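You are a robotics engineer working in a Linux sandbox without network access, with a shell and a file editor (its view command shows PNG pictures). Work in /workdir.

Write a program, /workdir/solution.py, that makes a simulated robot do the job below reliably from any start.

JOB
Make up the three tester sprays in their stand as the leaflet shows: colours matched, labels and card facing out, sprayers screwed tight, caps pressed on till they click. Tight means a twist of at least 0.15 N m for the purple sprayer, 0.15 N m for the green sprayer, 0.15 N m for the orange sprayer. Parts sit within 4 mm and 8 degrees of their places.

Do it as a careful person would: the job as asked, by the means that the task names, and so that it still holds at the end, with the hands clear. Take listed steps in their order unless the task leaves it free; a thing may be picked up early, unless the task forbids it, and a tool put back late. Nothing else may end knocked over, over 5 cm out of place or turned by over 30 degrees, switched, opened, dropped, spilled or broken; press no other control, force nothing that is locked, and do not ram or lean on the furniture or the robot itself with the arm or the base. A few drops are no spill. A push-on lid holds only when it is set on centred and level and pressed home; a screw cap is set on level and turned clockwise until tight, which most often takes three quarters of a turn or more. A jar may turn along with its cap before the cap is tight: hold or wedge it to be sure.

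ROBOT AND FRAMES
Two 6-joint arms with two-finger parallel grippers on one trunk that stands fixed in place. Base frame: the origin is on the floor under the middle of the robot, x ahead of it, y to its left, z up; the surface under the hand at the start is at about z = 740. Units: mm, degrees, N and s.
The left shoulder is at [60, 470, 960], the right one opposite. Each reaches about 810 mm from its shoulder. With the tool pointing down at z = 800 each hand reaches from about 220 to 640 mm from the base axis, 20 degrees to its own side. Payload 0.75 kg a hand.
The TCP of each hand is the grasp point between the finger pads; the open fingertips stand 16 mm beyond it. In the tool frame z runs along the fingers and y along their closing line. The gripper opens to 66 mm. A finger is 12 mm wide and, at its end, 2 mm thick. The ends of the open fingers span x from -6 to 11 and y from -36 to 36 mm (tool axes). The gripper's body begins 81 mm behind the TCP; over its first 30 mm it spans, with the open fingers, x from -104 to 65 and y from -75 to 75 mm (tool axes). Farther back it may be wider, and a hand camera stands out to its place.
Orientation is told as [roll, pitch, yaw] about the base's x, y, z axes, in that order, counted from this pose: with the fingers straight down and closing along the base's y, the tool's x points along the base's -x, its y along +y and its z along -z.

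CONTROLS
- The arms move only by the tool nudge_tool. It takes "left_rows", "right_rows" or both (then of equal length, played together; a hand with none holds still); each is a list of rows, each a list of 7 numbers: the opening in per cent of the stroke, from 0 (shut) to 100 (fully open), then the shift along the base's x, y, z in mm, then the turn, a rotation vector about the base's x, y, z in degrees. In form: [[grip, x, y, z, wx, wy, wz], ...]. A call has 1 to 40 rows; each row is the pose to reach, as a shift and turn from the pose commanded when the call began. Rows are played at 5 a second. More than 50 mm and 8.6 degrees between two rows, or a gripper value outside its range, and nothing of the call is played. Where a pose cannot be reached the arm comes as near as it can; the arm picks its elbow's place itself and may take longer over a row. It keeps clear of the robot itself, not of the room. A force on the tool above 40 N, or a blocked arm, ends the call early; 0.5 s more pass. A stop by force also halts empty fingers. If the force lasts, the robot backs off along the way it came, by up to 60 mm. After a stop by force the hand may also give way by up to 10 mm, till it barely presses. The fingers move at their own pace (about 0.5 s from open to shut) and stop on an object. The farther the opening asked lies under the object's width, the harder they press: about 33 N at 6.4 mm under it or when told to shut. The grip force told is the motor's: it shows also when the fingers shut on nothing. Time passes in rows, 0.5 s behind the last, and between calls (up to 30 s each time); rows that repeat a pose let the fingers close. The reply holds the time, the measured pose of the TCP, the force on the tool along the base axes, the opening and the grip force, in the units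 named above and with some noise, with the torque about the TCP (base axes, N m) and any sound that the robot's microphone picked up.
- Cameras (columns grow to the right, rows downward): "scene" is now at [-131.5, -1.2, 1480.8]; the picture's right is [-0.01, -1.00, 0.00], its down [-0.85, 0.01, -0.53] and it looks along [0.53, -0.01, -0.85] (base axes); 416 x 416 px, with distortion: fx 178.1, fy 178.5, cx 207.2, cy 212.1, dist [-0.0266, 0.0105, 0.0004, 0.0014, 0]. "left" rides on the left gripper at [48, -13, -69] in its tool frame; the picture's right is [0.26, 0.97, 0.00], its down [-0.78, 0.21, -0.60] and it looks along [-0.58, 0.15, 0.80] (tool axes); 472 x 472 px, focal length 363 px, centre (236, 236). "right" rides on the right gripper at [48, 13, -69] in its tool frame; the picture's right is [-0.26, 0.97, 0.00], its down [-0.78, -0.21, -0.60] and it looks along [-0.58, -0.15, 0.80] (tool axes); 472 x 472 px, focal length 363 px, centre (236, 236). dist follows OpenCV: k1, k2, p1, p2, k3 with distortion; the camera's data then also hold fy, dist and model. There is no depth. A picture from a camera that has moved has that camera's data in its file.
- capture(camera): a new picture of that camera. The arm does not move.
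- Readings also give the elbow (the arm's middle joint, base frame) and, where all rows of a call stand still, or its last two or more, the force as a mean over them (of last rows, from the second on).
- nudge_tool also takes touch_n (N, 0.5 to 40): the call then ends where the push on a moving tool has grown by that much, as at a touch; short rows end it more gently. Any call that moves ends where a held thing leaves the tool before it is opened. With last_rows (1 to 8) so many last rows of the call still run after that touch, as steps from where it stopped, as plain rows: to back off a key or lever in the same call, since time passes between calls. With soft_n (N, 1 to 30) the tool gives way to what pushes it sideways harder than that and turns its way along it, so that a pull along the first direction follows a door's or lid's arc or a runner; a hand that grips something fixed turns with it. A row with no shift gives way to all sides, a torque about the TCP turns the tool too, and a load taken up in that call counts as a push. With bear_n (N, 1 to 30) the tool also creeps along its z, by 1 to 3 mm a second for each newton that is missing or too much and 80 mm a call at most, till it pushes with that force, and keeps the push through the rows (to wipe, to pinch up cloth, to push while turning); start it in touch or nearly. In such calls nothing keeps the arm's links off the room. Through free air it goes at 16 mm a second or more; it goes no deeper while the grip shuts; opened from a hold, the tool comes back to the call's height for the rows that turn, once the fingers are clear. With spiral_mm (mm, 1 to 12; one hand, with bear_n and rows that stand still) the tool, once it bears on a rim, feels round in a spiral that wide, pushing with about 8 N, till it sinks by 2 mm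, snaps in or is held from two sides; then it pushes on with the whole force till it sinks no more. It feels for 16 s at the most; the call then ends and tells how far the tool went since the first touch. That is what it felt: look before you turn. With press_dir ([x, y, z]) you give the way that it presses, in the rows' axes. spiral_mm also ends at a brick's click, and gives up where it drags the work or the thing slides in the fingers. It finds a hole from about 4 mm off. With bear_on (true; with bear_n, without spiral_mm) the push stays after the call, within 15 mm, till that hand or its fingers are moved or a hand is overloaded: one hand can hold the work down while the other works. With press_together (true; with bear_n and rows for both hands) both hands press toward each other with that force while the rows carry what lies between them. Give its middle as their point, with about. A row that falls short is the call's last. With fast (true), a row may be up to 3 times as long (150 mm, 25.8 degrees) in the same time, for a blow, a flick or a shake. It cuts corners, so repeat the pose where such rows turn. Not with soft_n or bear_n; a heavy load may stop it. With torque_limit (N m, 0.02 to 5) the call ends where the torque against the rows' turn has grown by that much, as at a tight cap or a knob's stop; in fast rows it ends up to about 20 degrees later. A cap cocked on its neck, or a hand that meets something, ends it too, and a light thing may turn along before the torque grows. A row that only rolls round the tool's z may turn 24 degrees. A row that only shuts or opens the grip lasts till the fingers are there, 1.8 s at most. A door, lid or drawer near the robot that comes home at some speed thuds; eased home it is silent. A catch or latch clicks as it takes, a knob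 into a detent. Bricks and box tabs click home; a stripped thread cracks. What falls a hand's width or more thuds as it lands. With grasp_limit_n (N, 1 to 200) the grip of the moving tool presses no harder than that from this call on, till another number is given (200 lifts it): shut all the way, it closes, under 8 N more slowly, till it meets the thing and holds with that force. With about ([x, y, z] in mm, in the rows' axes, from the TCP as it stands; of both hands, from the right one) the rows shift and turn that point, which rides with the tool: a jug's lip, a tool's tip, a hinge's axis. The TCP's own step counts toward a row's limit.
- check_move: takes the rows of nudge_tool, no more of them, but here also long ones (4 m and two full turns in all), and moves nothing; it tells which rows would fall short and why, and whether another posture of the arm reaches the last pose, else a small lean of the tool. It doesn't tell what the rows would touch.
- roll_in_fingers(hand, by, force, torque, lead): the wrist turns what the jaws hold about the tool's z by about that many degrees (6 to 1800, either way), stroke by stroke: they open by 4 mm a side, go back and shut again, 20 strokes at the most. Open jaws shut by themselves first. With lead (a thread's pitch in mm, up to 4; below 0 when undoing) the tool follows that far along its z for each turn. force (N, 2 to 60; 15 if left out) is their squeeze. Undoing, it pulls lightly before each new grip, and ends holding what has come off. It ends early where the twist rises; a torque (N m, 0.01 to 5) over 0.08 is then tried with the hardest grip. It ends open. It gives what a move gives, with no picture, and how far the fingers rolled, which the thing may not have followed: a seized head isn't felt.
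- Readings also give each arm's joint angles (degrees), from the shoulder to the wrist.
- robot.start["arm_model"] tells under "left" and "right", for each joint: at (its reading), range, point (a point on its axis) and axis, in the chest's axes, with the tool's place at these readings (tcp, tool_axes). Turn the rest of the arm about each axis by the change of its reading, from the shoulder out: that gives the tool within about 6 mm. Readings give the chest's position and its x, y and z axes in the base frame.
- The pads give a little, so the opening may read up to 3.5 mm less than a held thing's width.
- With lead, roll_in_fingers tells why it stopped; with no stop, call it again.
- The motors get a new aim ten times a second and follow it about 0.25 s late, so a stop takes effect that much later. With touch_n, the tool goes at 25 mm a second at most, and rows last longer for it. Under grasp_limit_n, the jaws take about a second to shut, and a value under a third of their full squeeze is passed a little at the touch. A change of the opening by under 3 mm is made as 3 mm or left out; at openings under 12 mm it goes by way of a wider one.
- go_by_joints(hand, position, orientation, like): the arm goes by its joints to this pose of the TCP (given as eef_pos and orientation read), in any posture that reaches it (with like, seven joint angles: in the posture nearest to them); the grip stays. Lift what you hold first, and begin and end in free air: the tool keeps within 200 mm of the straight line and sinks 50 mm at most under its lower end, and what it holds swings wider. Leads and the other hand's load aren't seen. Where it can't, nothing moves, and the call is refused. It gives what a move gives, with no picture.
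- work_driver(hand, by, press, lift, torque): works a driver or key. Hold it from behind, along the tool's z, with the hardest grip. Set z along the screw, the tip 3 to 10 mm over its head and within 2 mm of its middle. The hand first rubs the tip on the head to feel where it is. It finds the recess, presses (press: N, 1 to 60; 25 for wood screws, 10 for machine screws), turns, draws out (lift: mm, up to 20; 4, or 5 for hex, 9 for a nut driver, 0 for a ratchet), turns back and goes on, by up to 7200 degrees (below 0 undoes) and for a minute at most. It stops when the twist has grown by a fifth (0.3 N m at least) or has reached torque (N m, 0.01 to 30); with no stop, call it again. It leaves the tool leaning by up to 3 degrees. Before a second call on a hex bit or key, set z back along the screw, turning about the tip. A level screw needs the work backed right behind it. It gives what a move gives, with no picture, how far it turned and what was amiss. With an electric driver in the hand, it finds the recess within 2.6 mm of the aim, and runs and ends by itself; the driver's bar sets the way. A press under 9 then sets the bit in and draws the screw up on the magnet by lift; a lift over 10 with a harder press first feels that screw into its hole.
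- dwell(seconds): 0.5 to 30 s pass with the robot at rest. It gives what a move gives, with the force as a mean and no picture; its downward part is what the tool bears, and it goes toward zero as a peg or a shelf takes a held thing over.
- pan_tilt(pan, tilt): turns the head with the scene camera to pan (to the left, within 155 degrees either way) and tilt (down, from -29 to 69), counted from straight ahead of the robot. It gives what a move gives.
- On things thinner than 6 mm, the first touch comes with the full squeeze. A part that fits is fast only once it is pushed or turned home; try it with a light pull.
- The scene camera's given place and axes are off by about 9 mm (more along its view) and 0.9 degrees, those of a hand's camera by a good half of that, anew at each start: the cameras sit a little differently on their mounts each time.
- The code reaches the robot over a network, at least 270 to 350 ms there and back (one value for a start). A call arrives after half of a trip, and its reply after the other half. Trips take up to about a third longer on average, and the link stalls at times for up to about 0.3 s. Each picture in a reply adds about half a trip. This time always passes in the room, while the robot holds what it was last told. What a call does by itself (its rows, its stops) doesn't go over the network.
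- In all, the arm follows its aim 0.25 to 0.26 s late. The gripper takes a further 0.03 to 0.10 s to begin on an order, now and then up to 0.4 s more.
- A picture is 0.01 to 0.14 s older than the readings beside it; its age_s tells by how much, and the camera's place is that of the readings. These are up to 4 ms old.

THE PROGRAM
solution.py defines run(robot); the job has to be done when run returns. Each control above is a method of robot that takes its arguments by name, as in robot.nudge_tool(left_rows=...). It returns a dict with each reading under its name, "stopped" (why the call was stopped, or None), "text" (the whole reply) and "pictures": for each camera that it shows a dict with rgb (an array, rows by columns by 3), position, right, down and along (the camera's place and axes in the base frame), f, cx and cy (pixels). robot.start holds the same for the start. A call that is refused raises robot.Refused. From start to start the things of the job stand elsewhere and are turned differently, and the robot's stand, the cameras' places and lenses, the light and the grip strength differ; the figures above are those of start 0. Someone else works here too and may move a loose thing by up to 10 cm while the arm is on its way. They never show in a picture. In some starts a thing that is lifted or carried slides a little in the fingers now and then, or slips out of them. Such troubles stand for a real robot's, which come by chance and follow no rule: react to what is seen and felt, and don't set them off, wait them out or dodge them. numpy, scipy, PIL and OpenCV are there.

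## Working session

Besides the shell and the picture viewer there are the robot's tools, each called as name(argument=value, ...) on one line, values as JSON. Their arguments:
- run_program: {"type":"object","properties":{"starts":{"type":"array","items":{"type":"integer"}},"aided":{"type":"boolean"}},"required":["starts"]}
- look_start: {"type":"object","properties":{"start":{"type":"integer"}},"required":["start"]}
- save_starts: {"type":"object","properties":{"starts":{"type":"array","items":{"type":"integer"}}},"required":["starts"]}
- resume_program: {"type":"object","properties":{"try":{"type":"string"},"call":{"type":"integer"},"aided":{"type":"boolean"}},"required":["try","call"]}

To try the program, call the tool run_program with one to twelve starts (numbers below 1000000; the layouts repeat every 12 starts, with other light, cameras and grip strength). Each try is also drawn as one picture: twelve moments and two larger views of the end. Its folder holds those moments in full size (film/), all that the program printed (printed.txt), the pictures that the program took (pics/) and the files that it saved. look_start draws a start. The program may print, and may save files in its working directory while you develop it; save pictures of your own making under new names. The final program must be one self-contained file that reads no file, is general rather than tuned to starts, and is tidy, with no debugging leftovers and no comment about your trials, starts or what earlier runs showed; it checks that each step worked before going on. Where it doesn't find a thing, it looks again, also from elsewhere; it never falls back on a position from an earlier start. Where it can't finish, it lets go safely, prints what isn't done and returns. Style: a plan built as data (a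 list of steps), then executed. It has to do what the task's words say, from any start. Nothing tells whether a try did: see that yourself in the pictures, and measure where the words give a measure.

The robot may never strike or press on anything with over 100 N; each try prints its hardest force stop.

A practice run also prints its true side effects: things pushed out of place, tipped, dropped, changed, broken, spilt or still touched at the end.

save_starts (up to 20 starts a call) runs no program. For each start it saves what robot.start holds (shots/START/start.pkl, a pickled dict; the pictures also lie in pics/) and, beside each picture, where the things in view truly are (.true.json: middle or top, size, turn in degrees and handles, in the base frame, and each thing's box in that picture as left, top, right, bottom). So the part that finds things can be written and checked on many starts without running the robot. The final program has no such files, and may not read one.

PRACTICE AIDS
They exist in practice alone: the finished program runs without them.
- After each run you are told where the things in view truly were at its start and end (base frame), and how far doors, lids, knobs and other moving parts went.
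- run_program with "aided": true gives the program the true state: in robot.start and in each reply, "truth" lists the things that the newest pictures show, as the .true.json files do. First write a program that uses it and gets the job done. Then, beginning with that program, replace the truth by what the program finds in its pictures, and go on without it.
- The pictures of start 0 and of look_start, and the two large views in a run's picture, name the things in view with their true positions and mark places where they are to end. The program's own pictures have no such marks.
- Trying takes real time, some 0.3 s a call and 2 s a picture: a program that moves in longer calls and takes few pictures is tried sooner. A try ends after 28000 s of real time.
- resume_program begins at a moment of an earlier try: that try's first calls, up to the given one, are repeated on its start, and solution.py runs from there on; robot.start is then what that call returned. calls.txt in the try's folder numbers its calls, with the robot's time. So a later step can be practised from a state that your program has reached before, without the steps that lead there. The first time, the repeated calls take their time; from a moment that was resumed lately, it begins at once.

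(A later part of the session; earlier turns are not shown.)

```bash
cd /workdir; ls; ls runs | tail -20
```

```text
bak
dev
lay.py
m.png
m2.png
mk.sh
mont.py
o0.txt
o8.txt
pics
runs
shots
solution.py
src
start0
t.py
020_start92
020_start93
020_start94
020_start95
021_start79
022_start81
023_start74
024_start73
025_start100
025_start101
025_start102
025_start103
025_start104
025_start105
025_start106
025_start107
025_start96
025_start97
025_start98
025_start99
```

```bash
cd /workdir; python3 dev/sm.py 025_start102 | cut -c1-6000; echo; echo ------; python3 dev/sm.py 025_start103 | cut -c1-6000
```

```text
025_start102 [64]pbott:l30 m4 [107]bcost:l170 [107]last resort bottle cost=2.03 
   !! the left arm stopped in row 5 (left hand): the held thing left the tool; the commanded pose is now the measured one.  [119]lost bottle score=0.15 gap=0.00 [133]locate bottle score=0.19 [143]spotted bottle [150]locate bottle score=0.69 [150]obott:l10 m4 [180]obott:r10 m4 [221]bcost:l170 [221]last resort bottle cost=inf 
   !! there is no way to move the bottle.  [235]locate bottle score=0.75 [243]bcost:l170 [243]last resort bottle cost=inf 
   !! there is no way to move the bottle.  [257]locate bottle score=0.74 [265]bcost:l170 [265]last resort bottle cost=inf 
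   !! there is no way to move the bottle.  [279]locate bottle score=0.74 [287]bcost:l170 [287]last resort bottle cost=inf 
   !! there is no way to move the bottle.  [301]locate bottle score=0.74 [301]pcart:r40 m4 
   !! what is to hold the green cartridge is not in its place.  [352]ocart:r10 m4 
   !! what is to hold the green cartridge is not in its place.  
   !! what is to hold the green cartridge is not in its place.  
   !! what is to hold the green cartridge is not in its place.  
   !! what is to hold the green cartridge is not in its place.  [413]pspra:r50 [452]suspect green cartridge TRUE m6 [474]locate green cartridge score=0.68 T31[0.06,0.04,0.3,0.47] r0.12 
   !! what is to hold the green sprayer is not in its place.  [571]ospra:r70 ap0.00 
   !! the orange sprayer is not as it was.  [591]locate orange sprayer score=0.03 [601]spotted orange sprayer TRUE [609]locate orange sprayer score=0.56 
   !! what is to hold the green sprayer is not in its place.  [618]ospra:r100 [637]lost orange sprayer score=0.17 
   !! the orange sprayer is no longer in the fingers.  [651]locate orange sprayer score=0.00 
   !! what is to hold the green sprayer is not in its place.  [870]spotted orange sprayer TRUE [877]locate orange sprayer score=0.48 [877]ospra:r120 
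   !! the right arm stopped in row 4 (right hand): the arm was blocked (upper arm on something outside); the commanded pose is now the measured one.  
   !! what is to hold the green sprayer is not in its place.  [891]ospra:r120 m4 [921]ospra:r50 m6 T33[0.05,0.36,0.21,0.41] r-0.38 
   !! what is to hold the green sprayer is not in its place.  [1062]pcap:l30 m4 snap 
   !! what is to hold the green cap is not in its place.  [1119]ocap:l0 m4 [1148]ocap:r10 m4 snap 
   !! what is to hold the green cap is not in its place.  
   !! what is to hold the green cap is not in its place.  
   !! what is to hold the green cap is not in its place.  
   !! what is to hold the green cap is not in its place.  [1216]card:r50 
   !! the right arm stopped in row 11 (right hand): the held thing left the tool; the commanded pose is now the measured one.  slid1 slid1 slid1 slid1 slid1 slid1 slid1 m23lo0.27p0.33 [1383]locate card score=0.22 TRUE [1395]spotted card TRUE mine-[-40.7 [1401]locate card score=0.30 TRUE [1466]spotted card [1473]locate card score=0.26 TRUE [1522]spotted card TRUE mine-[-41.9 [1529]locate card score=0.21 TRUE

------
025_start103 [64]pbott:l30 slid1 m4 [98]gbott:l170 [98]last resort green bottle slid1 
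   !! the right arm has no clear way.  [134]locate green bottle score=0.22 [145]obott:r60 m4 [284]spotted bottle [290]locate bottle score=0.35 [335]spotted bottle [343]locate bottle score=0.29 [343]spotted bottle [351]locate bottle score=0.26 [369]spotted bottle [375]locate bottle score=0.48 [383]bcost:l170 [383]last resort bottle cost=inf 
   !! there is no way to move the bottle.  
   !! the right arm has no clear way.  
   !! the right arm has no clear way.  
   !! the right arm has no clear way.  [404]pcart:r40 m4 
   !! what is to hold the green cartridge is not in its place.  [455]ocart:r10 m4 
   !! what is to hold the green cartridge is not in its place.  
   !! what is to hold the green cartridge is not in its place.  
   !! what is to hold the green cartridge is not in its place.  
   !! what is to hold the green cartridge is not in its place.  [515]pspra:r60 m6 T30[0.04,0.24,0.42,0.35] r-0.15 
   !! what is to hold the green sprayer is not in its place.  [657]ospra:r110 m3 [677]ospra:r60 m6 T32[0.06,0.07,0.46,0.39] r-0.59 
   !! what is to hold the green sprayer is not in its place.  
   !! what is to hold the green sprayer is not in its place.  
   !! what is to hold the green sprayer is not in its place.  
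   !! what is to hold the green sprayer is not in its place.  [830]pcap:l30 m4 snap 
   !! what is to hold the green cap is not in its place.  [891]ocap:l30 m4 [919]ocap:r10 m4 snap 
   !! what is to hold the green cap is not in its place.  
   !! what is to hold the green cap is not in its place.  
   !! what is to hold the green cap is not in its place.  
   !! what is to hold the green cap is not in its place.  [989]card:r40 m6 [1053]bcost:l170 [1053]last resort bottle cost=inf 
   !! there is no way to move the bottle.  
   !! the right arm has no clear way.  
   !! the right arm has no clear way.  [1085]bcost:l170 [1085]last resort bottle cost=inf 
   !! there is no way to move the bottle.  
   !! the right arm has no clear way.  
   !! the right arm has no clear way.  
   !! the green cap is not in its place.  [1129]locate green cap score=0.76 
   !! the green cap is not in its place.  [1155]locate green cap score=0.77 
   !! the green cap is not in its place.  [1175]locate green cap score=0.78 
   !! the green cap is not in its place.  [1195]locate green cap score=0.77 
   !! the green cap is not in its place.  [1215]locate green cap score=0.76
```

```bash
cd /workdir; cat src/f_plan.py
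```

```text
# ---------------------------------------------------------------- planning

PAD = np.array([3.2, 0, 15.4])    # the middle between the fingertips, in the tool frame
BACK_OFF = 36.0
NEAR, FAR = (165, 215, 280), (280, 340)    # distances of the camera for a close look and for a wide one
ROUND = ("cartridge", "sprayer", "cap")


def finger_balls():
    rows = []
    for back in (0, 3, 6.5, 10.5, 15, 20, 26, 33, 41, 50, 60, 72, 86):
        wide = min(back, 65)
        xs, ys = np.linspace(-1.2 - 0.358 * wide, 8.6 + 0.202 * wide, 4), np.linspace(0.099 * wide, 2 + 0.437 * wide, 3)
        rows += [(x, y, 15.4 - back, 0.05 * back) for x in xs for y in ys if x in xs[[0, 3]] or y != ys[1]]
    return np.array(rows)


FINGER_BALLS = finger_balls()
BODY_BALLS = np.array([(x, y, -91, 14) for x in (-12, 5) for y in range(-66, 67, 22)]
                      + [(x, 0, -107, 27) for x in (-45, -65, -88)] + [(53.5, y, -82, 17) for y in (-12, 12)]
                      + [(28, 0, -98, 18), (0, -25, -122, 30), (0, 25, -122, 30), (0, 0, -160, 40), (0, 0, -200, 42)], float)


def hand_balls(gap):
    """Balls (x, y, z, radius in the tool frame) that cover the gripper."""
    finger = FINGER_BALLS + [0, gap / 2, 0, 0]
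    return np.r_[finger, finger * [1, -1, 1, 1], BODY_BALLS]


def part_balls(part):
    """Balls (in the part's frame) that roughly fill it."""
    balls = []
    for block in part.shape.blocks:
        radius = min(max(block[3:6].min(), 2.5), 11)
        spans = np.maximum(block[3:6] - radius, 0)
        grid = itertools.product(*(np.linspace(-s, s, int(np.ceil(2 * s / max(radius, 6))) + 1) for s in spans))
        balls += [(*block[:3] + point, radius) for point in grid]
    return np.array(balls)


class Grasps:
    """The ways to hold a kind of part. Along the second axis of poses lie those that its symmetry makes alike."""
    SECTIONS = {    # height on the part, width there, reaches of the fingertips past that place, cost
        "bottle": [(85, 22, (7,), 0), (40, 42, (7,), 0), (56, 42, (7,), 0.4), (22, 42, (7,), 2)],
        "cartridge": [(40.5, 21.2, (3, 6), 0), (26, 15.2, (3,), 2)],
        "sprayer": [(13, 30.8, (3, 8), 0), (18, 30.8, (7,), 0.2), (5, 30.8, (5,), 0.4), (-15, 3.6, (6,), 5),
                    (-40, 3.6, (6,), 7)],
        "cap": [(15, 25.5, (3, 8), 0), (8, 25.5, (5,), 0.5)]}

    def __init__(self, kind):
        leans, turns = np.arange(-170.0, 181, 10), np.arange(0, 360.0, 15)
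        if kind == "card":
            ways = [(pose([0, y, 48], rz(turn) @ ry(180 - lean)), 1, 8, abs(y) / 40)
                    for y in (-40, -20, 0, 20, 40) for turn in (90, -90) for lean in leans if abs(lean) < 85]
            turns = np.zeros(1)
        else:
            ways = [(pose(height * UP, ry(180 - lean)), width, reach, cost + (reach < 4) * 0.7)
                    for height, width, reaches, cost in self.SECTIONS[kind] for reach in reaches for lean in leans]
        poses = np.array([T @ pose(reach * UP - PAD) for T, _, reach, _ in ways])
        self.widths, self.costs = np.array([(width, cost) for _, width, _, cost in ways]).T
        self.poses = pose(R=rz(turns)) @ poses[:, None]
        if kind == "bottle":
            self.poses = self.poses.reshape(-1, 1, 4, 4)
            self.widths, self.costs = np.repeat(self.widths, len(turns)), np.repeat(self.costs, len(turns))
            flat = (self.widths < 30) | (abs(self.poses[:, 0, :2, 1]).max(1) > 0.999)
            self.poses, self.widths, self.costs = self.poses[flat], self.widths[flat], self.costs[flat]
        shape = SHAPES[kind, None if kind == "card" else 0]
        for k, (T, width) in enumerate(zip(self.poses[:, 0], self.widths)):
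            balls = hand_balls(width + 3)
            if (shape.distance(carry(T, balls[:, :3])) - balls[:, 3] * (balls[:, 2] < -25)).min() < 1.2:
                self.costs[k] = np.inf


GRASPS = {kind: Grasps(kind) for kind in ("bottle", "cartridge", "sprayer", "cap", "card")}
LIFT = {"bottle": 40, "cartridge": 48, "sprayer": 85, "cap": 32, "card": 36}
TOPMOST = {"bottle": 90, "cartridge": 42, "sprayer": 22, "cap": 23}    # the highest place for a grip
Leg = collections.namedtuple("Leg", "cost hand first last width place")    # first, last: the grasp at both ends


def brink(spots):
    """The cost of setting something down so near the table's front edge."""
    return np.maximum(340 - spots[..., 0], 0) / 18


class Planner:
    """Chooses grasps, ways and viewpoints that keep clear of what is on the bench."""

    def __init__(self, calibration, bodies, clutter, floor=TABLE - 3):
        self.calibration, self.bodies, self.clutter, self.floor = calibration, bodies, clutter, floor

    def beside(self, bodies):
        return Planner(self.calibration, self.bodies + bodies, self.clutter, self.floor)

    def without(self, bodies):
        return Planner(self.calibration, [b for b in self.bodies if b not in bodies], self.clutter, self.floor)

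    @contextlib.contextmanager
    def keeping_high(self):
        """Keeps the hands above things whose places are not known."""
        floor, self.floor = self.floor, TABLE + 68
        try:
            yield
        finally:
            self.floor = floor

    def room(self, T, balls, skip=(), most=30.0):
        """For each pose, how far these balls stay from all else. The table and the stand may be brushed."""
        points = carry(T.reshape(-1, 4, 4), balls[:, :3]).reshape(-1, 3)
        radii = np.resize(balls[:, 3], len(points))
        room = np.minimum(points[:, 2] - self.floor, self.clutter.distance(points)) - radii
        for body in self.bodies:
            if body not in skip:
                near = np.flatnonzero(norm(points - body.middle) < body.radius + radii + most)
                local = carry(inv(body.T), points[near])
                close = np.maximum(body.shape.bounds[0] - local, local - body.shape.bounds[1]).max(1) < radii[near] + most
                near, apart = near[close], body.shape.distance(local[close]) + (body.kind == "stand")
                room[near] = np.minimum(room[near], apart - radii[near])
        return np.minimum(room.reshape(*T.shape[:-2], len(balls)).min(-1), most)

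    def forearm_room(self, hand, q):
        elbow, wrist, _ = links(hand, q)
        return self.room(pose([wrist + share * (elbow - wrist) for share in (0.2, 0.45, 0.7, 1)]), np.array([[0, 0, 0, 34.0]])).min(0)

    def access(self, hand, T, width, lift, skip):
        """The cost of holding something with the tool at each of these poses; infinite where it cannot be done.

        With skip None, only the table counts as an obstacle.
        """
        balls, cost = hand_balls(width + 9), np.full(len(T), np.inf)
        ok = np.flatnonzero((T[:, 2, 2] < 0.05) & (norm(T[:, :3, 3] - HAND * T[:, :3, 2] - SHOULDER[hand]) < 615))
        room = np.minimum((T[ok, 2, :3] @ balls[:, :3].T - balls[:, 3]).min(1) + T[ok, 2, 3] - TABLE + 3, 14)
        ok, room = ok[room > 1.5], room[room > 1.5]
        stops = np.array([T[ok], T[ok] @ pose(-BACK_OFF * UP), shifted(T[ok], lift * UP)])
        q = self.calibration.angles(hand, stops)
        spare = np.where(np.ptp(q, axis=0).max(1) < 50, leeway(q).min(0), -1)
        for back in (0, BACK_OFF / 2, BACK_OFF) if skip is not None else ():
            alive = (room > 1.5) & (spare > 2)
            room[alive] = np.minimum(room[alive], self.room(stops[0, alive] @ pose(-back * UP), balls, skip, 14))
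        if skip is not None:
            room = np.minimum(room, self.forearm_room(hand, q[0]))
        tilt = angle(T[ok, :3, 2], -UP)
        cost[ok] = np.where((room > 1.5) & (spare > 2), 12 / room.clip(1) + 8 / spare.clip(1) + (tilt / 55) ** 2
                            + (T[ok, 2, 1] / 0.4) ** 2 + abs(q[0, :, 5]) / 250, np.inf)
        return cost

    def grasp_costs(self, part, place, skip):
        """Costs by hand, way and turn of holding the part at this place."""
        grasps, lift = GRASPS[part.kind], LIFT[part.kind] if place[2, 3] > TABLE + 3 and place[2, 2] > 0.5 else 25
        costs = np.full((2,) + grasps.poses.shape[:2], np.inf)
        for hand, cost in zip(HANDS, costs):
            for width in np.unique(grasps.widths):
                ways = (grasps.widths == width) & np.isfinite(grasps.costs)
                T = (place @ grasps.poses[ways]).reshape(-1, 4, 4)
                cost[ways] = self.access(hand, T, width, lift, skip).reshape(-1, cost.shape[1])
        return costs + grasps.costs[:, None] / 2

    def free_spots(self, part, count):
        """Places on the table with room round them, spread out, those nearest to both arms first."""
        spots = np.array(list(itertools.product(range(270, 640, 20), range(-500, 300, 20), [TABLE])))
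        room = self.room(pose(spots), np.array([[0, 0, 90, 0.0], [0, 0, 60, 0], [0, 0, 130, 0]]), [part], 90)
        flat = pose(spots + 87 * UP)
        room = np.minimum(room, self.room(flat, np.array([[0, 0, 0, 0.0]]), [part], 90))
        for body in self.bodies:
            if body is not part:
                room = np.minimum(room, body.shape.distance(carry(inv(body.T), spots + 12 * UP)))
        worth = np.where(room > 42, room.clip(0, 75) * 3 - norm(spots[:, :2] - [340, 0]) - 20 * brink(spots), -np.inf)
        chosen = []
        while len(chosen) < count and worth.max() > -np.inf:
            chosen.append(spots[worth.argmax()])
            worth[norm(spots - chosen[-1]) < 50 + 15 * len(chosen)] = -np.inf
        return chosen

    def rests(self, part):
        """Poses at which the part may be put down on its way."""
        if part.kind == "card":
            return [b.T @ pose(FOOT_FLOOR * UP, rz(turn)) for b in self.bodies if b.kind == "foot" for turn in (0, 180)]
        rests = []
        for spot in self.free_spots(part, 6):
            if part.kind != "sprayer":
                rests += [pose(spot, rz(turn)) for turn in (range(0, 360, 45) if part.kind == "bottle" else [0])]
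            if part.kind == "sprayer" or part.axis[2] < 0.7:
                lying = pose(part.shape.blocks[:, 3].max() * UP, ry(90)) @ pose(-part.shape.blocks[0, 2] * UP)
                rests += [pose(spot, rz(turn)) @ lying @ pose(R=rz(roll)) for turn in range(0, 360, 60)
                          for roll in range(0, 360 if part.kind == "bottle" else 1, 90)]
        balls = part_balls(part)
        return [rest for rest in rests if self.room(shifted(rest, 8 * UP), balls, [part]) > 6]

    def best_rest(self, part, hand, grasp, width):
        """The rest that suits this grasp best, and the tool's pose there."""
        rests = np.reshape(self.rests(part), (-1, 1, 4, 4))
        poses = rests @ pose(R=rz(np.arange(0, 360 if part.kind in ROUND else 1, 15.0))) @ grasp
        poses = poses.reshape(-1, 4, 4)
        costs = self.access(hand, poses, width, 25, [part]) + brink(poses[:, :3, 3])
        if costs.min(initial=np.inf) == np.inf:
            return None
        return rests[costs.argmin() * len(rests) // len(poses), 0], poses[costs.argmin()]

    def route(self, part, goal):
        """The first leg of the cheapest way to the goal or, with no goal, to a rest (upright, for a bottle)."""
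        places = [part.T] + [goal] * (goal is not None)
        costs = [self.grasp_costs(part, T, [part]) for T in places]
        checked = set(range(len(places)))
        if costs[0].min() < np.inf and (goal is None or (costs[0].min(2) + costs[1].min(2)).min() > 12):
            places += self.rests(part)
            costs += [self.grasp_costs(part, T, None) for T in places[len(costs):]]
        ends = [T is goal or goal is None and (part.kind != "bottle" or T[2, 2] > 0.9) for T in places]
        while True:
            best = np.array([c.min(2).ravel() for c in costs])
            legs = np.array([(b + best).min(1) for b in best]) + 3 + brink(np.array(places)[:, :3, 3])
            legs[:, 0] = np.inf
            left = np.where(ends, 0, np.inf)
            for _ in range(3):
                left = np.minimum(left, (legs + left).min(1))
            stops = [(legs[0] + left).argmin()]
            while 0 < left[stops[-1]] < np.inf:
                stops.append((legs[stops[-1]] + left).argmin())
            if checked.issuperset(stops):
                break
            for k in set(stops) - checked:
                costs[k] = self.grasp_costs(part, places[k], [part])
                checked.add(k)
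        to, grasps = stops[0], GRASPS[part.kind]
        hand, way = np.unravel_index((best[0] + best[to]).argmin(), costs[0].shape[:2])
        first, last = (grasps.poses[way, costs[k][hand, way].argmin()] for k in (0, to))
        return Leg(legs[0, to] + left[to], HANDS[hand], first, last, grasps.widths[way], places[to])

    def last_resort(self, part):
        """The roomiest grasp of all, be it shallow or slanting, for a part that no regular one reaches."""
        height, width, _, _ = Grasps.SECTIONS[part.kind][0]
        rng, balls, best = np.random.default_rng(0), hand_balls(width + 7), Leg(np.inf, *[None] * 5)
        limits = np.array([[-200, -200, -22, height], [200, 200, 22, TOPMOST[part.kind]]])    # turn, lean, slant, height
        for hand in HANDS:
            ways = rng.uniform(*limits, (12000, 4))
            for spread in 0.75 ** np.arange(7):
                turn, lean, slant, level = ways.T
                grasps = pose(np.outer(level, UP), rz(turn) @ ry(180 - lean) @ rx(slant)) @ pose(4 * UP - PAD)
                T = part.T @ grasps
                stops = np.array([T, T @ pose(-BACK_OFF * UP), shifted(T, 35 * UP)])
                q = self.calibration.angles(hand, stops)
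                ok = np.flatnonzero((leeway(q).min(0) > 2) & (np.ptp(q, axis=0).max(1) < 50) & (T[:, 2, 2] < 0))[:700]
                room = self.room(stops[:, ok], balls, [part], 8).min(0)
                cost = 8 - room + abs(slant[ok]) / 10 + (level[ok] - height) / 8
                order = np.argsort(cost)[:15]
                if len(ok) and room[order[0]] > -3 and cost.min() < best.cost:
                    best = Leg(cost.min(), hand, grasps[ok[order[0]]], None, width, None)
                ways = (ways[ok[order]] + spread * rng.normal(0, (8, 6, 5, 2), (25, len(order), 4))).reshape(-1, 4).clip(*limits)
                if not len(ways):
                    break
        return best

    def stroke(self, sprayer):
        """The hand and its grasps, five degrees apart, for the best clockwise stroke on the collar."""
        best = (np.inf, None, None)
        for hand, lean in itertools.product(HANDS, (0, 10, 20, 30, 40, 50, 60, -30, -45)):
            grasps = pose(R=rz(np.arange(540, 0, -5.0))) @ pose(11 * UP, ry(180 - lean)) @ pose(6 * UP - PAD)
            cost = self.access(hand, sprayer.T @ grasps, 35, 10, [sprayer])
            spin = self.calibration.angles(hand, sprayer.T @ grasps)[:, 5]
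            for count, first in itertools.product((11, 16, 21, 26), range(72)):
                span = slice(first, first + count)
                value = cost[span].max() + 100 / count + 100 * (abs(np.diff(spin[span])).max() > 30)
                if value < best[0]:
                    best = (value, hand, grasps[span])
        if best[0] > 100:
            raise Trouble(f"no hand can turn the {sprayer}")
        return best[1:]

    def poke(self, cap):
        """The hand and its pose for pressing on the middle of the cap's top with shut fingers."""
        poses = cap.T @ np.array([pose(25 * UP, rz(turn) @ ry(180 - lean)) @ pose(-PAD - [np.sign(lean) * 4.9, 0, 0])
                                  for turn in range(0, 360, 15) for lean in range(0, 61, 10)])
        costs = np.array([self.access(hand, poses, 0, 20, [cap]) for hand in HANDS])
        if not np.isfinite(costs.min()):
            raise Trouble(f"no hand can press the {cap}")
        hand, best = np.unravel_index(costs.argmin(), costs.shape)
        return HANDS[hand], inv(cap.T) @ poses[best]

    def way(self, hand, start, end, balls, skip=()):
        """Joint angles to go through from start to end with these balls on the tool, and whether that way is clear."""
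        def raised(q, by):
            return np.clip(q - by * np.array([0, 1, -0.35, 0, -0.65, 0]), JOINT_LOW + 1, JOINT_HIGH - 1)

        lifts = (0, 6, 13, 22, 34)
        paths = [[start, raised(start, a), raised(end, b), end] for a in lifts for b in lifts]
        paths += [[start, raised(start, a), np.r_[start[0], PARKED[1:]], np.r_[end[0], PARKED[1:]], raised(end, a), end]
                  for a in lifts[1:4]]
        worth = []
        for path in paths:
            rows = subdivide(hand, path, 0.6)
            T = self.calibration.tool(hand, rows)
            room = np.minimum(self.room(T, balls, skip), self.forearm_room(hand, rows))
            steps = norm(np.diff(T[:, :3, 3], axis=0))
            gone = np.r_[0, np.cumsum(steps)]
            wanted = np.minimum(28, np.minimum(room[0] + 0.25 * gone, room[-1] + 0.25 * (gone[-1] - gone)) - 2)
            worth.append((min(0, (room - wanted).min()), -len(T), room[1:-1].min(initial=30) - min(room[0], room[-1], 4)))
        best = max(range(len(paths)), key=lambda k: worth[k])
        return paths[best][1:], worth[best][2] > -3

    def viewpoint(self, part, points, arms, taken, facing=None, far=NEAR):
        """The hand and joint angles for a good look at the points, from another side than the eyes already taken."""
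        target, best = points.mean(0), (-np.inf, None, None)
        eyes = np.array([target + rz(turn) @ ry(90 - height)[:, 2] * distance for turn in range(0, 360, 20)
                         for height in (25, 40, 55, 72) for distance in far])
        others = [b for b in self.bodies if b is not part and norm(b.middle - target) < b.radius + 200]
        worth = np.array([np.mean(~np.any([b.shape.hides(carry(inv(b.T), points), carry(inv(b.T), eye)) for b in others]
                                          + [self.clutter.distance(points + 0.2 * (eye - points)) < 0], 0)) for eye in eyes])
        worth -= norm(eyes - target) / 600 + sum(np.exp(-(angle(eyes - target, eye - target) / 35) ** 2) for eye in taken)
        if facing is not None:
            worth += 1.5 * np.minimum(unit(eyes - target) @ facing, 0.7)
        for hand, arm in arms.items():
            T = np.array([[aim_camera(hand, eye, target, spin) for spin in (0, 70, -70, 140, -140)] for eye in eyes])
            q = self.calibration.angles(hand, T)
            value = np.where(leeway(q) > 5, worth[:, None] - abs(q - arm.q).max(-1) / 400, -np.inf)
            value -= 0.15 * arm.parked
            for k in zip(*np.unravel_index(np.argsort(-value, axis=None)[:150], value.shape)):
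                if value[k] > best[0] and min(self.room(T[k], hand_balls(OPEN)), self.forearm_room(hand, q[k])) > 24:
                    best = (value[k], hand, q[k])
        if best[1] is None:
            raise Trouble(f"there is no way to look at the {part}")
        return best[1:]
```

```bash
cd /workdir; cat src/h_job.py
```

```text
# ---------------------------------------------------------------- handling

Fitting = collections.namedtuple("Fitting", "height rest squeeze gates")    # final height, first rest above it, N
Gate = collections.namedtuple("Gate", "kind mouth play")    # what the part enters, how far above its final height
FITTINGS = {
    "bottle": Fitting(POCKET_FLOOR, 0, 28, [Gate("stand", POCKET_TOP - POCKET_FLOOR, 1.6)]),
    "cartridge": Fitting(POCKET_FLOOR + NECK_TOP - FLANGE, 0, 15, [Gate("bottle", FLANGE, 1.2)]),
    "sprayer": Fitting(POCKET_FLOOR + 80, 4.8, 20, [Gate("cartridge", 77, 2.0), Gate("bottle", NECK_TOP - 80, 1.2)]),
    "cap": Fitting(POCKET_FLOOR + 80 + COLLAR_TOP, 1.7, 12, [Gate("sprayer", 20, 1.4)]),
    "card": Fitting(SLOT_FLOOR, 0, 20, [Gate("stand", SLOT_TOP - SLOT_FLOOR, 1.4)])}
TIGHT = 0.2    # N m beyond the wrist's own friction
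SLIDES = [pose()] + [pose(shift) for shift in ([0, 0, 6], [0, 0, 12], [0, 0, -6], [6, 0, 0], [-6, 0, 0])] + [
    pose(PAD - 6 * UP, ry(turn)) @ pose(6 * UP - PAD) for turn in (-24, -12, 12, 24)]


def held_doubt(part, tool, shift, turn):
    """How sure a part's pose in the fingers is, as an information matrix."""
    at_pads = np.eye(6)
    at_pads[:3, 3:] = np.radians(np.cross(np.eye(3), carry(tool, PAD - 5 * UP) - part.p)).T
    spread = np.array([shift, 0.7, shift, 0.7 * turn, turn, 0.7 * turn])
    rows = block_diag(tool[:3, :3].T, tool[:3, :3].T) @ at_pads / spread[:, None]
    return rows.T @ rows


def squared(grasp):
    """The grasp once the pads have turned the part parallel to themselves."""
    pad, closing = carry(grasp, PAD - 4 * UP), grasp[:3, 1]
    return pose(pad, rot(unit(np.cross(closing, UP)) * (angle(closing, UP) - 90))) @ pose(-pad) @ grasp


def sits_at(part, place):
    miss = offset(part.T, place)
    turn = angle(part.axis, UP) if part.kind in ROUND else norm(miss[3:])
    return norm(miss[:2]) < 5 and -4 < miss[2] < FITTINGS[part.kind].rest + 3.5 and turn < 8


class Hold:
    """An arm with a part in its fingers; grasp is the tool's pose in the part's frame."""

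    def __init__(self, arm, part, grasp):
        self.arm, self.part, self.grasp = arm, part, grasp
        self.width, self.origin = arm.gap, (part.T, arm.T)

    @property
    def T(self):
        return self.arm.T @ inv(self.grasp)

    @property
    def tip(self):
        """The part's lower end, in the tool frame."""
        return carry(inv(self.grasp), self.part.shape.bounds[0] * UP)

    def tool_pose(self, place, wanted):
        """The tool's pose with the part at the place; a round part is turned to bring it near the wanted one."""
        if self.part.kind not in ROUND:
            return place @ self.grasp
        turn = place[:3, :3].T @ wanted[:3, :3] @ self.grasp[:3, :3].T
        return place @ pose(R=rz(np.degrees(np.arctan2(turn[1, 0] - turn[0, 1], turn[0, 0] + turn[1, 1])))) @ self.grasp


class Handling(Bench):
    """Takes parts and puts them down."""
    hold = None

    def home(self, part):
        """Where the part is to end."""
        if part is self.stand:
            return part.T
        x, y = (SLOT_X, 0) if part.kind == "card" else (0, POCKET_YS[self.pockets.index(part.colour)])
        return self.stand.T @ pose([x, y, FITTINGS[part.kind].height])

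    def holder(self, part, gate=0):
        kind = FITTINGS[part.kind].gates[gate].kind
        return self.stand if kind == "stand" else self.get(kind, part.colour)

    def goal(self, part, gate=-1):
        """Its home, moved onto the axis of the part that it goes into or over."""
        goal = self.home(part)
        if part.kind in ROUND:
            goal[:2, 3] = self.holder(part, gate).core[:2]
        return goal

    def at_home(self, part):
        if part is self.stand or part in self.seated:
            return True
        if part is None or (part.kind == "bottle" and part.colour is None):
            return False
        return self.at_home(self.holder(part)) and sits_at(part, self.goal(part))

    def look(self, arm):
        """A new picture. Loose parts that it should show, and does not, come into doubt."""
        view, held = super().look(arm), self.hold and self.hold.part
        if held:
            held.T = self.hold.T
        for part in self.besides(held):
            if part.kind in ROUND and norm(part.p - view.eye) < 420 and not self.at_home(part):
                points = carry(part.T, np.outer(part.shape.waist + np.linspace(-5, 5, 6), UP))
                if view.shows(points, self.besides(part)).all() and part.colour not in view.pick(view.tints, view.project(points)):
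                    if part not in self.doubted: note("suspect", part)
                    self.doubted.add(part)
        return view

    def widest(self, part, T, width):
        """The widest opening with which the fingers can come to this pose."""
        stops = T @ pose(np.outer([0, -BACK_OFF / 2, -BACK_OFF], UP))
        gaps = np.minimum(width + np.array([30, 22, 15, 9]), OPEN)
        rooms = np.array([self.planner.room(stops, hand_balls(gap), [part], 6).min() for gap in gaps])
        return gaps[np.argmax(rooms > rooms.max() - 0.5)]

    def above(self, arm, T, height):
        """The pose raised by that much, or as far as the arm reaches."""
        raised = shifted(T, np.outer(np.linspace(height, 0, 9), UP))
        return raised[np.argmax(np.r_[leeway(arm.angles(raised[:-1])) > 1, True])]

    def approach(self, part, arm, grasp, width):
        """Brings the open fingers before the part, and measures it from there."""
        near = part.T @ grasp @ pose(-BACK_OFF * UP)
        views = self.looks(part, 1, -part.T[:3, 0]) if part.kind == "card" else []
        self.travel(arm, arm.angles(self.above(arm, near, 45)))
        self.doubted.add(part)
        if arm.gap < OPEN - 3 and self.planner.room(arm.T, hand_balls(OPEN)) > 5:
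            arm.jaws(OPEN)
        views.append(self.look(arm))
        arm.opening = self.widest(part, part.T @ grasp, width)
        arm.line(near)
        views.append(self.look(arm))
        believed, upright = part.T, abs(part.axis[2]) > 0.995
        score = self.refit(part, views, (2, 2, 1.2, 2 - 1.6 * upright, 2 - 1.6 * upright, 3), 0.3)
        latest = Edges(part, views[-1], self.bodies)
        gone = len(latest.local) > 20 and latest.agreement().mean() < 0.1
        note("approach", part, score=score, latest=latest.agreement().mean(), n=len(latest.local), moved=offset(part.T, believed))
        if gone or score < 0.33 or norm(offset(part.T, believed)[3:]) > 30:
            part.T = believed
            raise Trouble(f"the {part} is not as it was")

    def grip(self, part, arm, T, width, force):
        """Shuts the fingers on the part with the tool at this pose."""
        arm.settle(T, 1.0, PAD, 3)
        arm.jaws(0, force)
        if arm.squeeze < 0.6 * force:
            arm.jaws(0, force)
        if not max(width - 4.5, -1) < arm.gap < width + 3:
            raise Trouble(f"the fingers missed the {part}")

    def let_go(self, part, arm):
        """Opens the fingers and draws them back."""
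        arm.jaws(min(self.widest(part, arm.T, arm.gap), arm.gap + 16))
        self.hold = None
        arm.line(arm.T @ pose(-BACK_OFF * UP), pace=0.5)
        clear = self.above(arm, arm.T, 30)
        arm.opening = max(arm.opening, OPEN * (self.planner.room(np.array([arm.T, clear]), hand_balls(OPEN)).min() > 5))
        arm.line(clear)

    def take(self, part, leg):
        """Grips the part and lifts it."""
        arm = self.arms[leg.hand]
        self.approach(part, arm, leg.first, leg.width)
        arm.settle(part.T @ leg.first @ pose(-14 * UP), 1.5, PAD, 2)
        self.grip(part, arm, part.T @ leg.first, leg.width, FITTINGS[part.kind].squeeze)
        aside = carry(inv(arm.T) @ part.T @ leg.first, PAD) * [0, 1, 0]
        self.hold = Hold(arm, part, squared(inv(part.T) @ arm.T @ pose(aside)))
        arm.line(self.above(arm, arm.T, max(LIFT[part.kind], 45)), pace=0.4)
        self.measure([arm])

    def measure(self, arms, holder=None):
        """Measures how the part sits in the fingers. Returns how the holder is shifted in the same pictures."""
        hold, part, views = self.hold, self.hold.part, [self.look(arm) for arm in arms]
        tool = views[0].tool

        def refit(guesses, bias):
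            """Fits the part from each guess; the first one is preferred by bias."""
            tries = []
            for part.T in guesses:
                doubt = held_doubt(part, tool, len(arms), 1.5 * len(arms))
                tries.append((fit(part, views, self.bodies, doubt, WIDE, 1.2) + bias * (not tries), part.T))
            best, part.T = max(tries, key=lambda pair: pair[0])
            return best

        score = refit(tool @ np.array(SLIDES) @ inv(hold.grasp), 0.14 / len(arms))
        if part.kind == "bottle":
            refit(part.T @ pose(R=rz(np.array([0.0, -8, 8, -16, 16, -24, 24]))), 0.04 / len(arms) ** 2)
        if hold.arm.gap < 1.2 and (hold.width > 1.8 or score < 0.25):
            note("lost", part, score=score, gap=hold.arm.gap)
            part.T, self.hold = shifted(hold.T, (TABLE + 25 - carry(hold.T, hold.part.shape.blocks[0, :3])[2]) * UP), None
            raise Trouble(f"the {part} is no longer in the fingers")
        if score < 0.25 or hold.arm.gap < hold.width - 2.5:
            note("blind", part, score=score, gap=hold.arm.gap)
            part.T = part.T if score > 0.35 else hold.T
            if holder is not None:
                raise Trouble(f"the {part} has shifted in the fingers")
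        shift, scores = np.zeros(3), None
        if holder is not None:
            believed = holder.T
            scores = fit_together([(part, held_doubt(part, tool, 2, 3)), (holder, (2.2, 2.2, 1.8, 0.3, 0.3, 1))],
                                  views, self.bodies, WIDE[1:], 1.2)
            shift, holder.T = carry(holder.T @ inv(believed), part.p) - part.p, believed
        note("measure", part, k=int(norm(offset(inv(tool) @ part.T, inv(hold.grasp))) > 6), score=score, both=np.round(scores or 0, 2).tolist(), moved=offset(inv(tool) @ part.T, inv(hold.grasp)), shift=shift, gap=hold.arm.gap)
        hold.grasp = inv(part.T) @ tool
        return shift

    def call_helper(self, place, wanted):
        """Brings the other hand's camera to where it sees the held part go to the place."""
        arm, part, helper = self.hold.arm, self.hold.part, self.other(self.hold.arm)
        planner = self.planner.beside(arm.bodies(arm.q) + arm.bodies(arm.angles(self.hold.tool_pose(place, wanted))))
        points = part.shape.edges[::4, :3]
        points = np.r_[carry(shifted(place, FITTINGS[part.kind].gates[0].mouth * UP), points), carry(place, points)]
        eye = (arm.T @ MOUNT[arm.hand])[:3, 3]
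        _, q = planner.viewpoint(part, points, {helper.hand: helper}, [eye], None if part.kind in ROUND else -place[:3, 0])
        helper.opening = OPEN
        self.go(helper, q)
        return helper

    def lower(self, T, start, end):
        """Lowers the tool from start to end above the pose T. Returns the height at which it stays."""
        arm = self.hold.arm
        heights = np.r_[start - 7, np.linspace(start - 13, end, max(int((start - end - 3) / 18) + 1, 1) + 1)]
        for height in sorted({max(height, end) for height in heights}, reverse=True):
            arm.line(shifted(T, height * UP), pace=0.3)
            reached = (carry(arm.T, self.hold.tip) - carry(T, self.hold.tip))[2]
            note("down", height=height, off=carry(arm.T, self.hold.tip) - carry(shifted(T, height * UP), self.hold.tip), force=arm.force)
            if reached > height + 5:
                break
        return reached

    def centre(self, place, wanted, height, arms, holder, play):
        """Holds the part that high over the place, as the holder shows it. Returns the tool's pose at the place."""
        hold = self.hold
        for _ in arms:
            T = hold.tool_pose(shifted(place, self.measure(arms, holder)), wanted)
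            if norm(carry(hold.arm.T, hold.tip) - carry(shifted(T, height * UP), hold.tip)) < play * 0.4:
                break
            hold.arm.settle(shifted(T, height * UP), play * 0.45, hold.tip)
        return T

    def put(self, place, wanted, final=False):
        """Sets the held part down, at its home or on a rest, and lets go."""
        hold, arm, part = self.hold, self.hold.arm, self.hold.part
        _, rest, _, gates = FITTINGS[part.kind]
        if final:
            holders, places = zip(*((self.holder(part, k), self.goal(part, k)) for k in range(len(gates))))
        elif part.kind == "card":
            holders, places = [self.get("foot")], [place]
        else:
            rest, gates, holders, places = 0, [Gate("table", 2, 3)], [None], [place]
        height = gates[0].mouth + 22
        self.travel(arm, arm.angles(self.above(arm, hold.tool_pose(place, wanted), height)), part, hold.grasp)
        part.T = hold.T
        arms, k = [arm], 0
        with contextlib.suppress(*[Trouble] * (not final)):
            arms.append(self.call_helper(place, wanted))
        for attempt in range(10):
            aside = rz(137.0 * attempt)[:, 0] * gates[k].play * 0.6 * (attempt > 1 + k)
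            height = min(height, gates[k].mouth + 3)
            T = self.centre(shifted(places[k], aside), wanted, height, arms, holders[k], gates[k].play)
            height = self.lower(T, height, gates[k + 1].mouth + 3 if gates[k + 1:] else rest - 2.5)
            if height < rest + 4.5:
                miss = -self.measure(arms, holders[k]) + part.p - places[k][:3, 3]
                note("seated", part, miss=miss)
                if miss[2] < rest + 4 and norm(miss[:2]) < 5 or not holders[k]:
                    break
                height = gates[k].mouth
            if gates[k + 1:] and height < gates[k + 1].mouth + 6:
                k += 1
            else:
                k -= k > 0 and height > gates[k].mouth + 6
                height = min(height + 5, gates[k].mouth + 3)
                arm.line(shifted(T, height * UP), pace=0.3)
        else:
            raise Trouble(f"the {part} does not go into its place")
        self.let_go(part, arm)
        part.T = hold.tool_pose(shifted(places[k], [*miss[:2], rest]), wanted) @ inv(hold.grasp)
        spread = (2, 2, 2, 0.5, 0.5, 4) if holders[k] else (1, 1, 0.4, 0.3, 0.3, 3)
        score = self.refit(part, [self.look(a) for a in arms], spread, 1.0)
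        note("put", part, score=score, off=part.p - place[:3, 3], lean=angle(part.axis, place[:3, 2]))
        if score > 0.45:
            self.doubted.discard(part)

    def set_aside(self):
        """Puts the held part on a rest, or else back where it was."""
        hold, arm, part = self.hold, self.hold.arm, self.hold.part
        self.measure([arm])
        arm.line(self.above(arm, arm.T, LIFT[part.kind] * (part.p[2] < TABLE + 170)), pace=0.4)
        place, wanted = self.planner.best_rest(part, arm.hand, hold.grasp, hold.width) or hold.origin
        self.put(place, wanted)

    def gauge(self, sprayer):
        """Measures a sprayer on its bottle, and tells whether it is upright and screwed down."""
        views, seat = self.looks(sprayer, 2), self.goal(sprayer)
        tries = [(sprayer.at(shifted(seat, rise * UP)), 0.5) for rise in (0, FITTINGS["sprayer"].rest)]
        tries += [(sprayer.at(seat @ pose(-80 * UP, rz(turn) @ ry(10) @ rz(-turn)) @ pose(82 * UP)), 3) for turn in range(0, 360, 45)]
        scores = [fit(body, views, self.besides(sprayer), (2, 2, 3, lean, lean, 1), WIDE, 0.3) - 0.03 * lean for body, lean in tries]
        sprayer.T = tries[np.argmax(scores)][0].T
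        note("screwed", sprayer, rise=sprayer.p[2] - seat[2, 3], lean=angle(sprayer.axis, UP), scores=np.round(scores, 2).tolist())
        return max(scores) > 0.3 and sprayer.p[2] - seat[2, 3] < 2.6 and angle(sprayer.axis, UP) < 4

    def straighten(self, sprayer):
        """Sets a bottle that leans in its pocket upright, by the sprayer's collar."""
        hand, grasps = self.planner.stroke(sprayer)
        arm, upright = self.arms[hand], pose([*self.home(sprayer)[:2, 3], sprayer.p[2] - 2])
        self.approach(sprayer, arm, grasps[0], 31)
        self.grip(sprayer, arm, sprayer.T @ grasps[0], 31, 20)
        arm.settle(upright @ grasps[0], 1.5, PAD, 2)
        sprayer.T = upright
        self.let_go(sprayer, arm)

    def tighten(self, sprayer):
        """Screws the sprayer down in strokes, till the twist is high in two grips in a row."""
        sprayer.T = pose(sprayer.p)
        hand, grasps = self.planner.stroke(sprayer)
        arm, twists, firm = self.arms[hand], [], False
        self.approach(sprayer, arm, grasps[0], 31)
        poses = pose(sprayer.p) @ grasps
        path = arm.angles(shifted(poses, -np.outer(1 + np.arange(len(poses)) / 24, UP)))
        for _ in range(4 + 200 // (len(path) - 1)):
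            self.grip(sprayer, arm, poses[0], 31, 27)
            k, width, was_firm, firm = 0, arm.gap, firm, False
            while k < len(path) - 1 and not firm and arm.gap > width - 1.2:
                steps = path[k + 1:k + (3 if was_firm and k < 8 else 5)]
                stopped = arm.follow(steps, torque_limit=TIGHT + 0.08)
                k += len(steps)
                twists.append(arm.torque[2])
                firm = stopped or twists[-1] > TIGHT + np.clip(np.median(twists), 0.03, 0.08)
                if firm: note("firm", sprayer, k=k, n=len(twists), stopped=stopped, twist=twists[-1], true=tr(sprayer))
            if firm and was_firm and k <= 8:
                note("tight", sprayer, hand=hand, lean=angle(poses[0, :3, 2], -UP), n=len(twists), base=np.median(twists), last=np.round(twists[-4:], 2).tolist())
                self.let_go(sprayer, arm)
                return
            arm.jaws(44)
            arm.follow(arm.angles(poses[k::-1]))
        note("loose", sprayer, twists=np.round(twists, 2).tolist())
        raise Trouble(f"the {sprayer} does not get tight")

    def snaps(self):
        return sum("snap" in sound or "click" in sound for arm in self.arms.values() for sound in arm.sounds)

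    def press(self, cap):
        """Presses on the cap with shut fingers, harder and harder till it clicks."""
        cap.T = pose(cap.p)
        hand, grasp = self.planner.poke(cap)
        arm, snaps = self.arms[hand], self.snaps()
        self.approach(cap, arm, grasp, 36)
        T = pose(cap.p) @ grasp
        arm.jaws(0)
        arm.settle(shifted(T, 4 * UP), 0.8, PAD)
        for force in (4, 10, 14, 18, 22):
            arm.follow([arm.angles(shifted(T, -2 * UP))], pace=0.4, push=np.array([0, 0, -force, 0, 0, 0.0]))
            note("press", cap, force=force, off=offset(arm.T, T)[:3], felt=arm.force, true=tr(cap))
            if self.snaps() > snaps:
                break
        arm.line(shifted(T, 30 * UP), pace=0.4)
        arm.jaws(OPEN)
```

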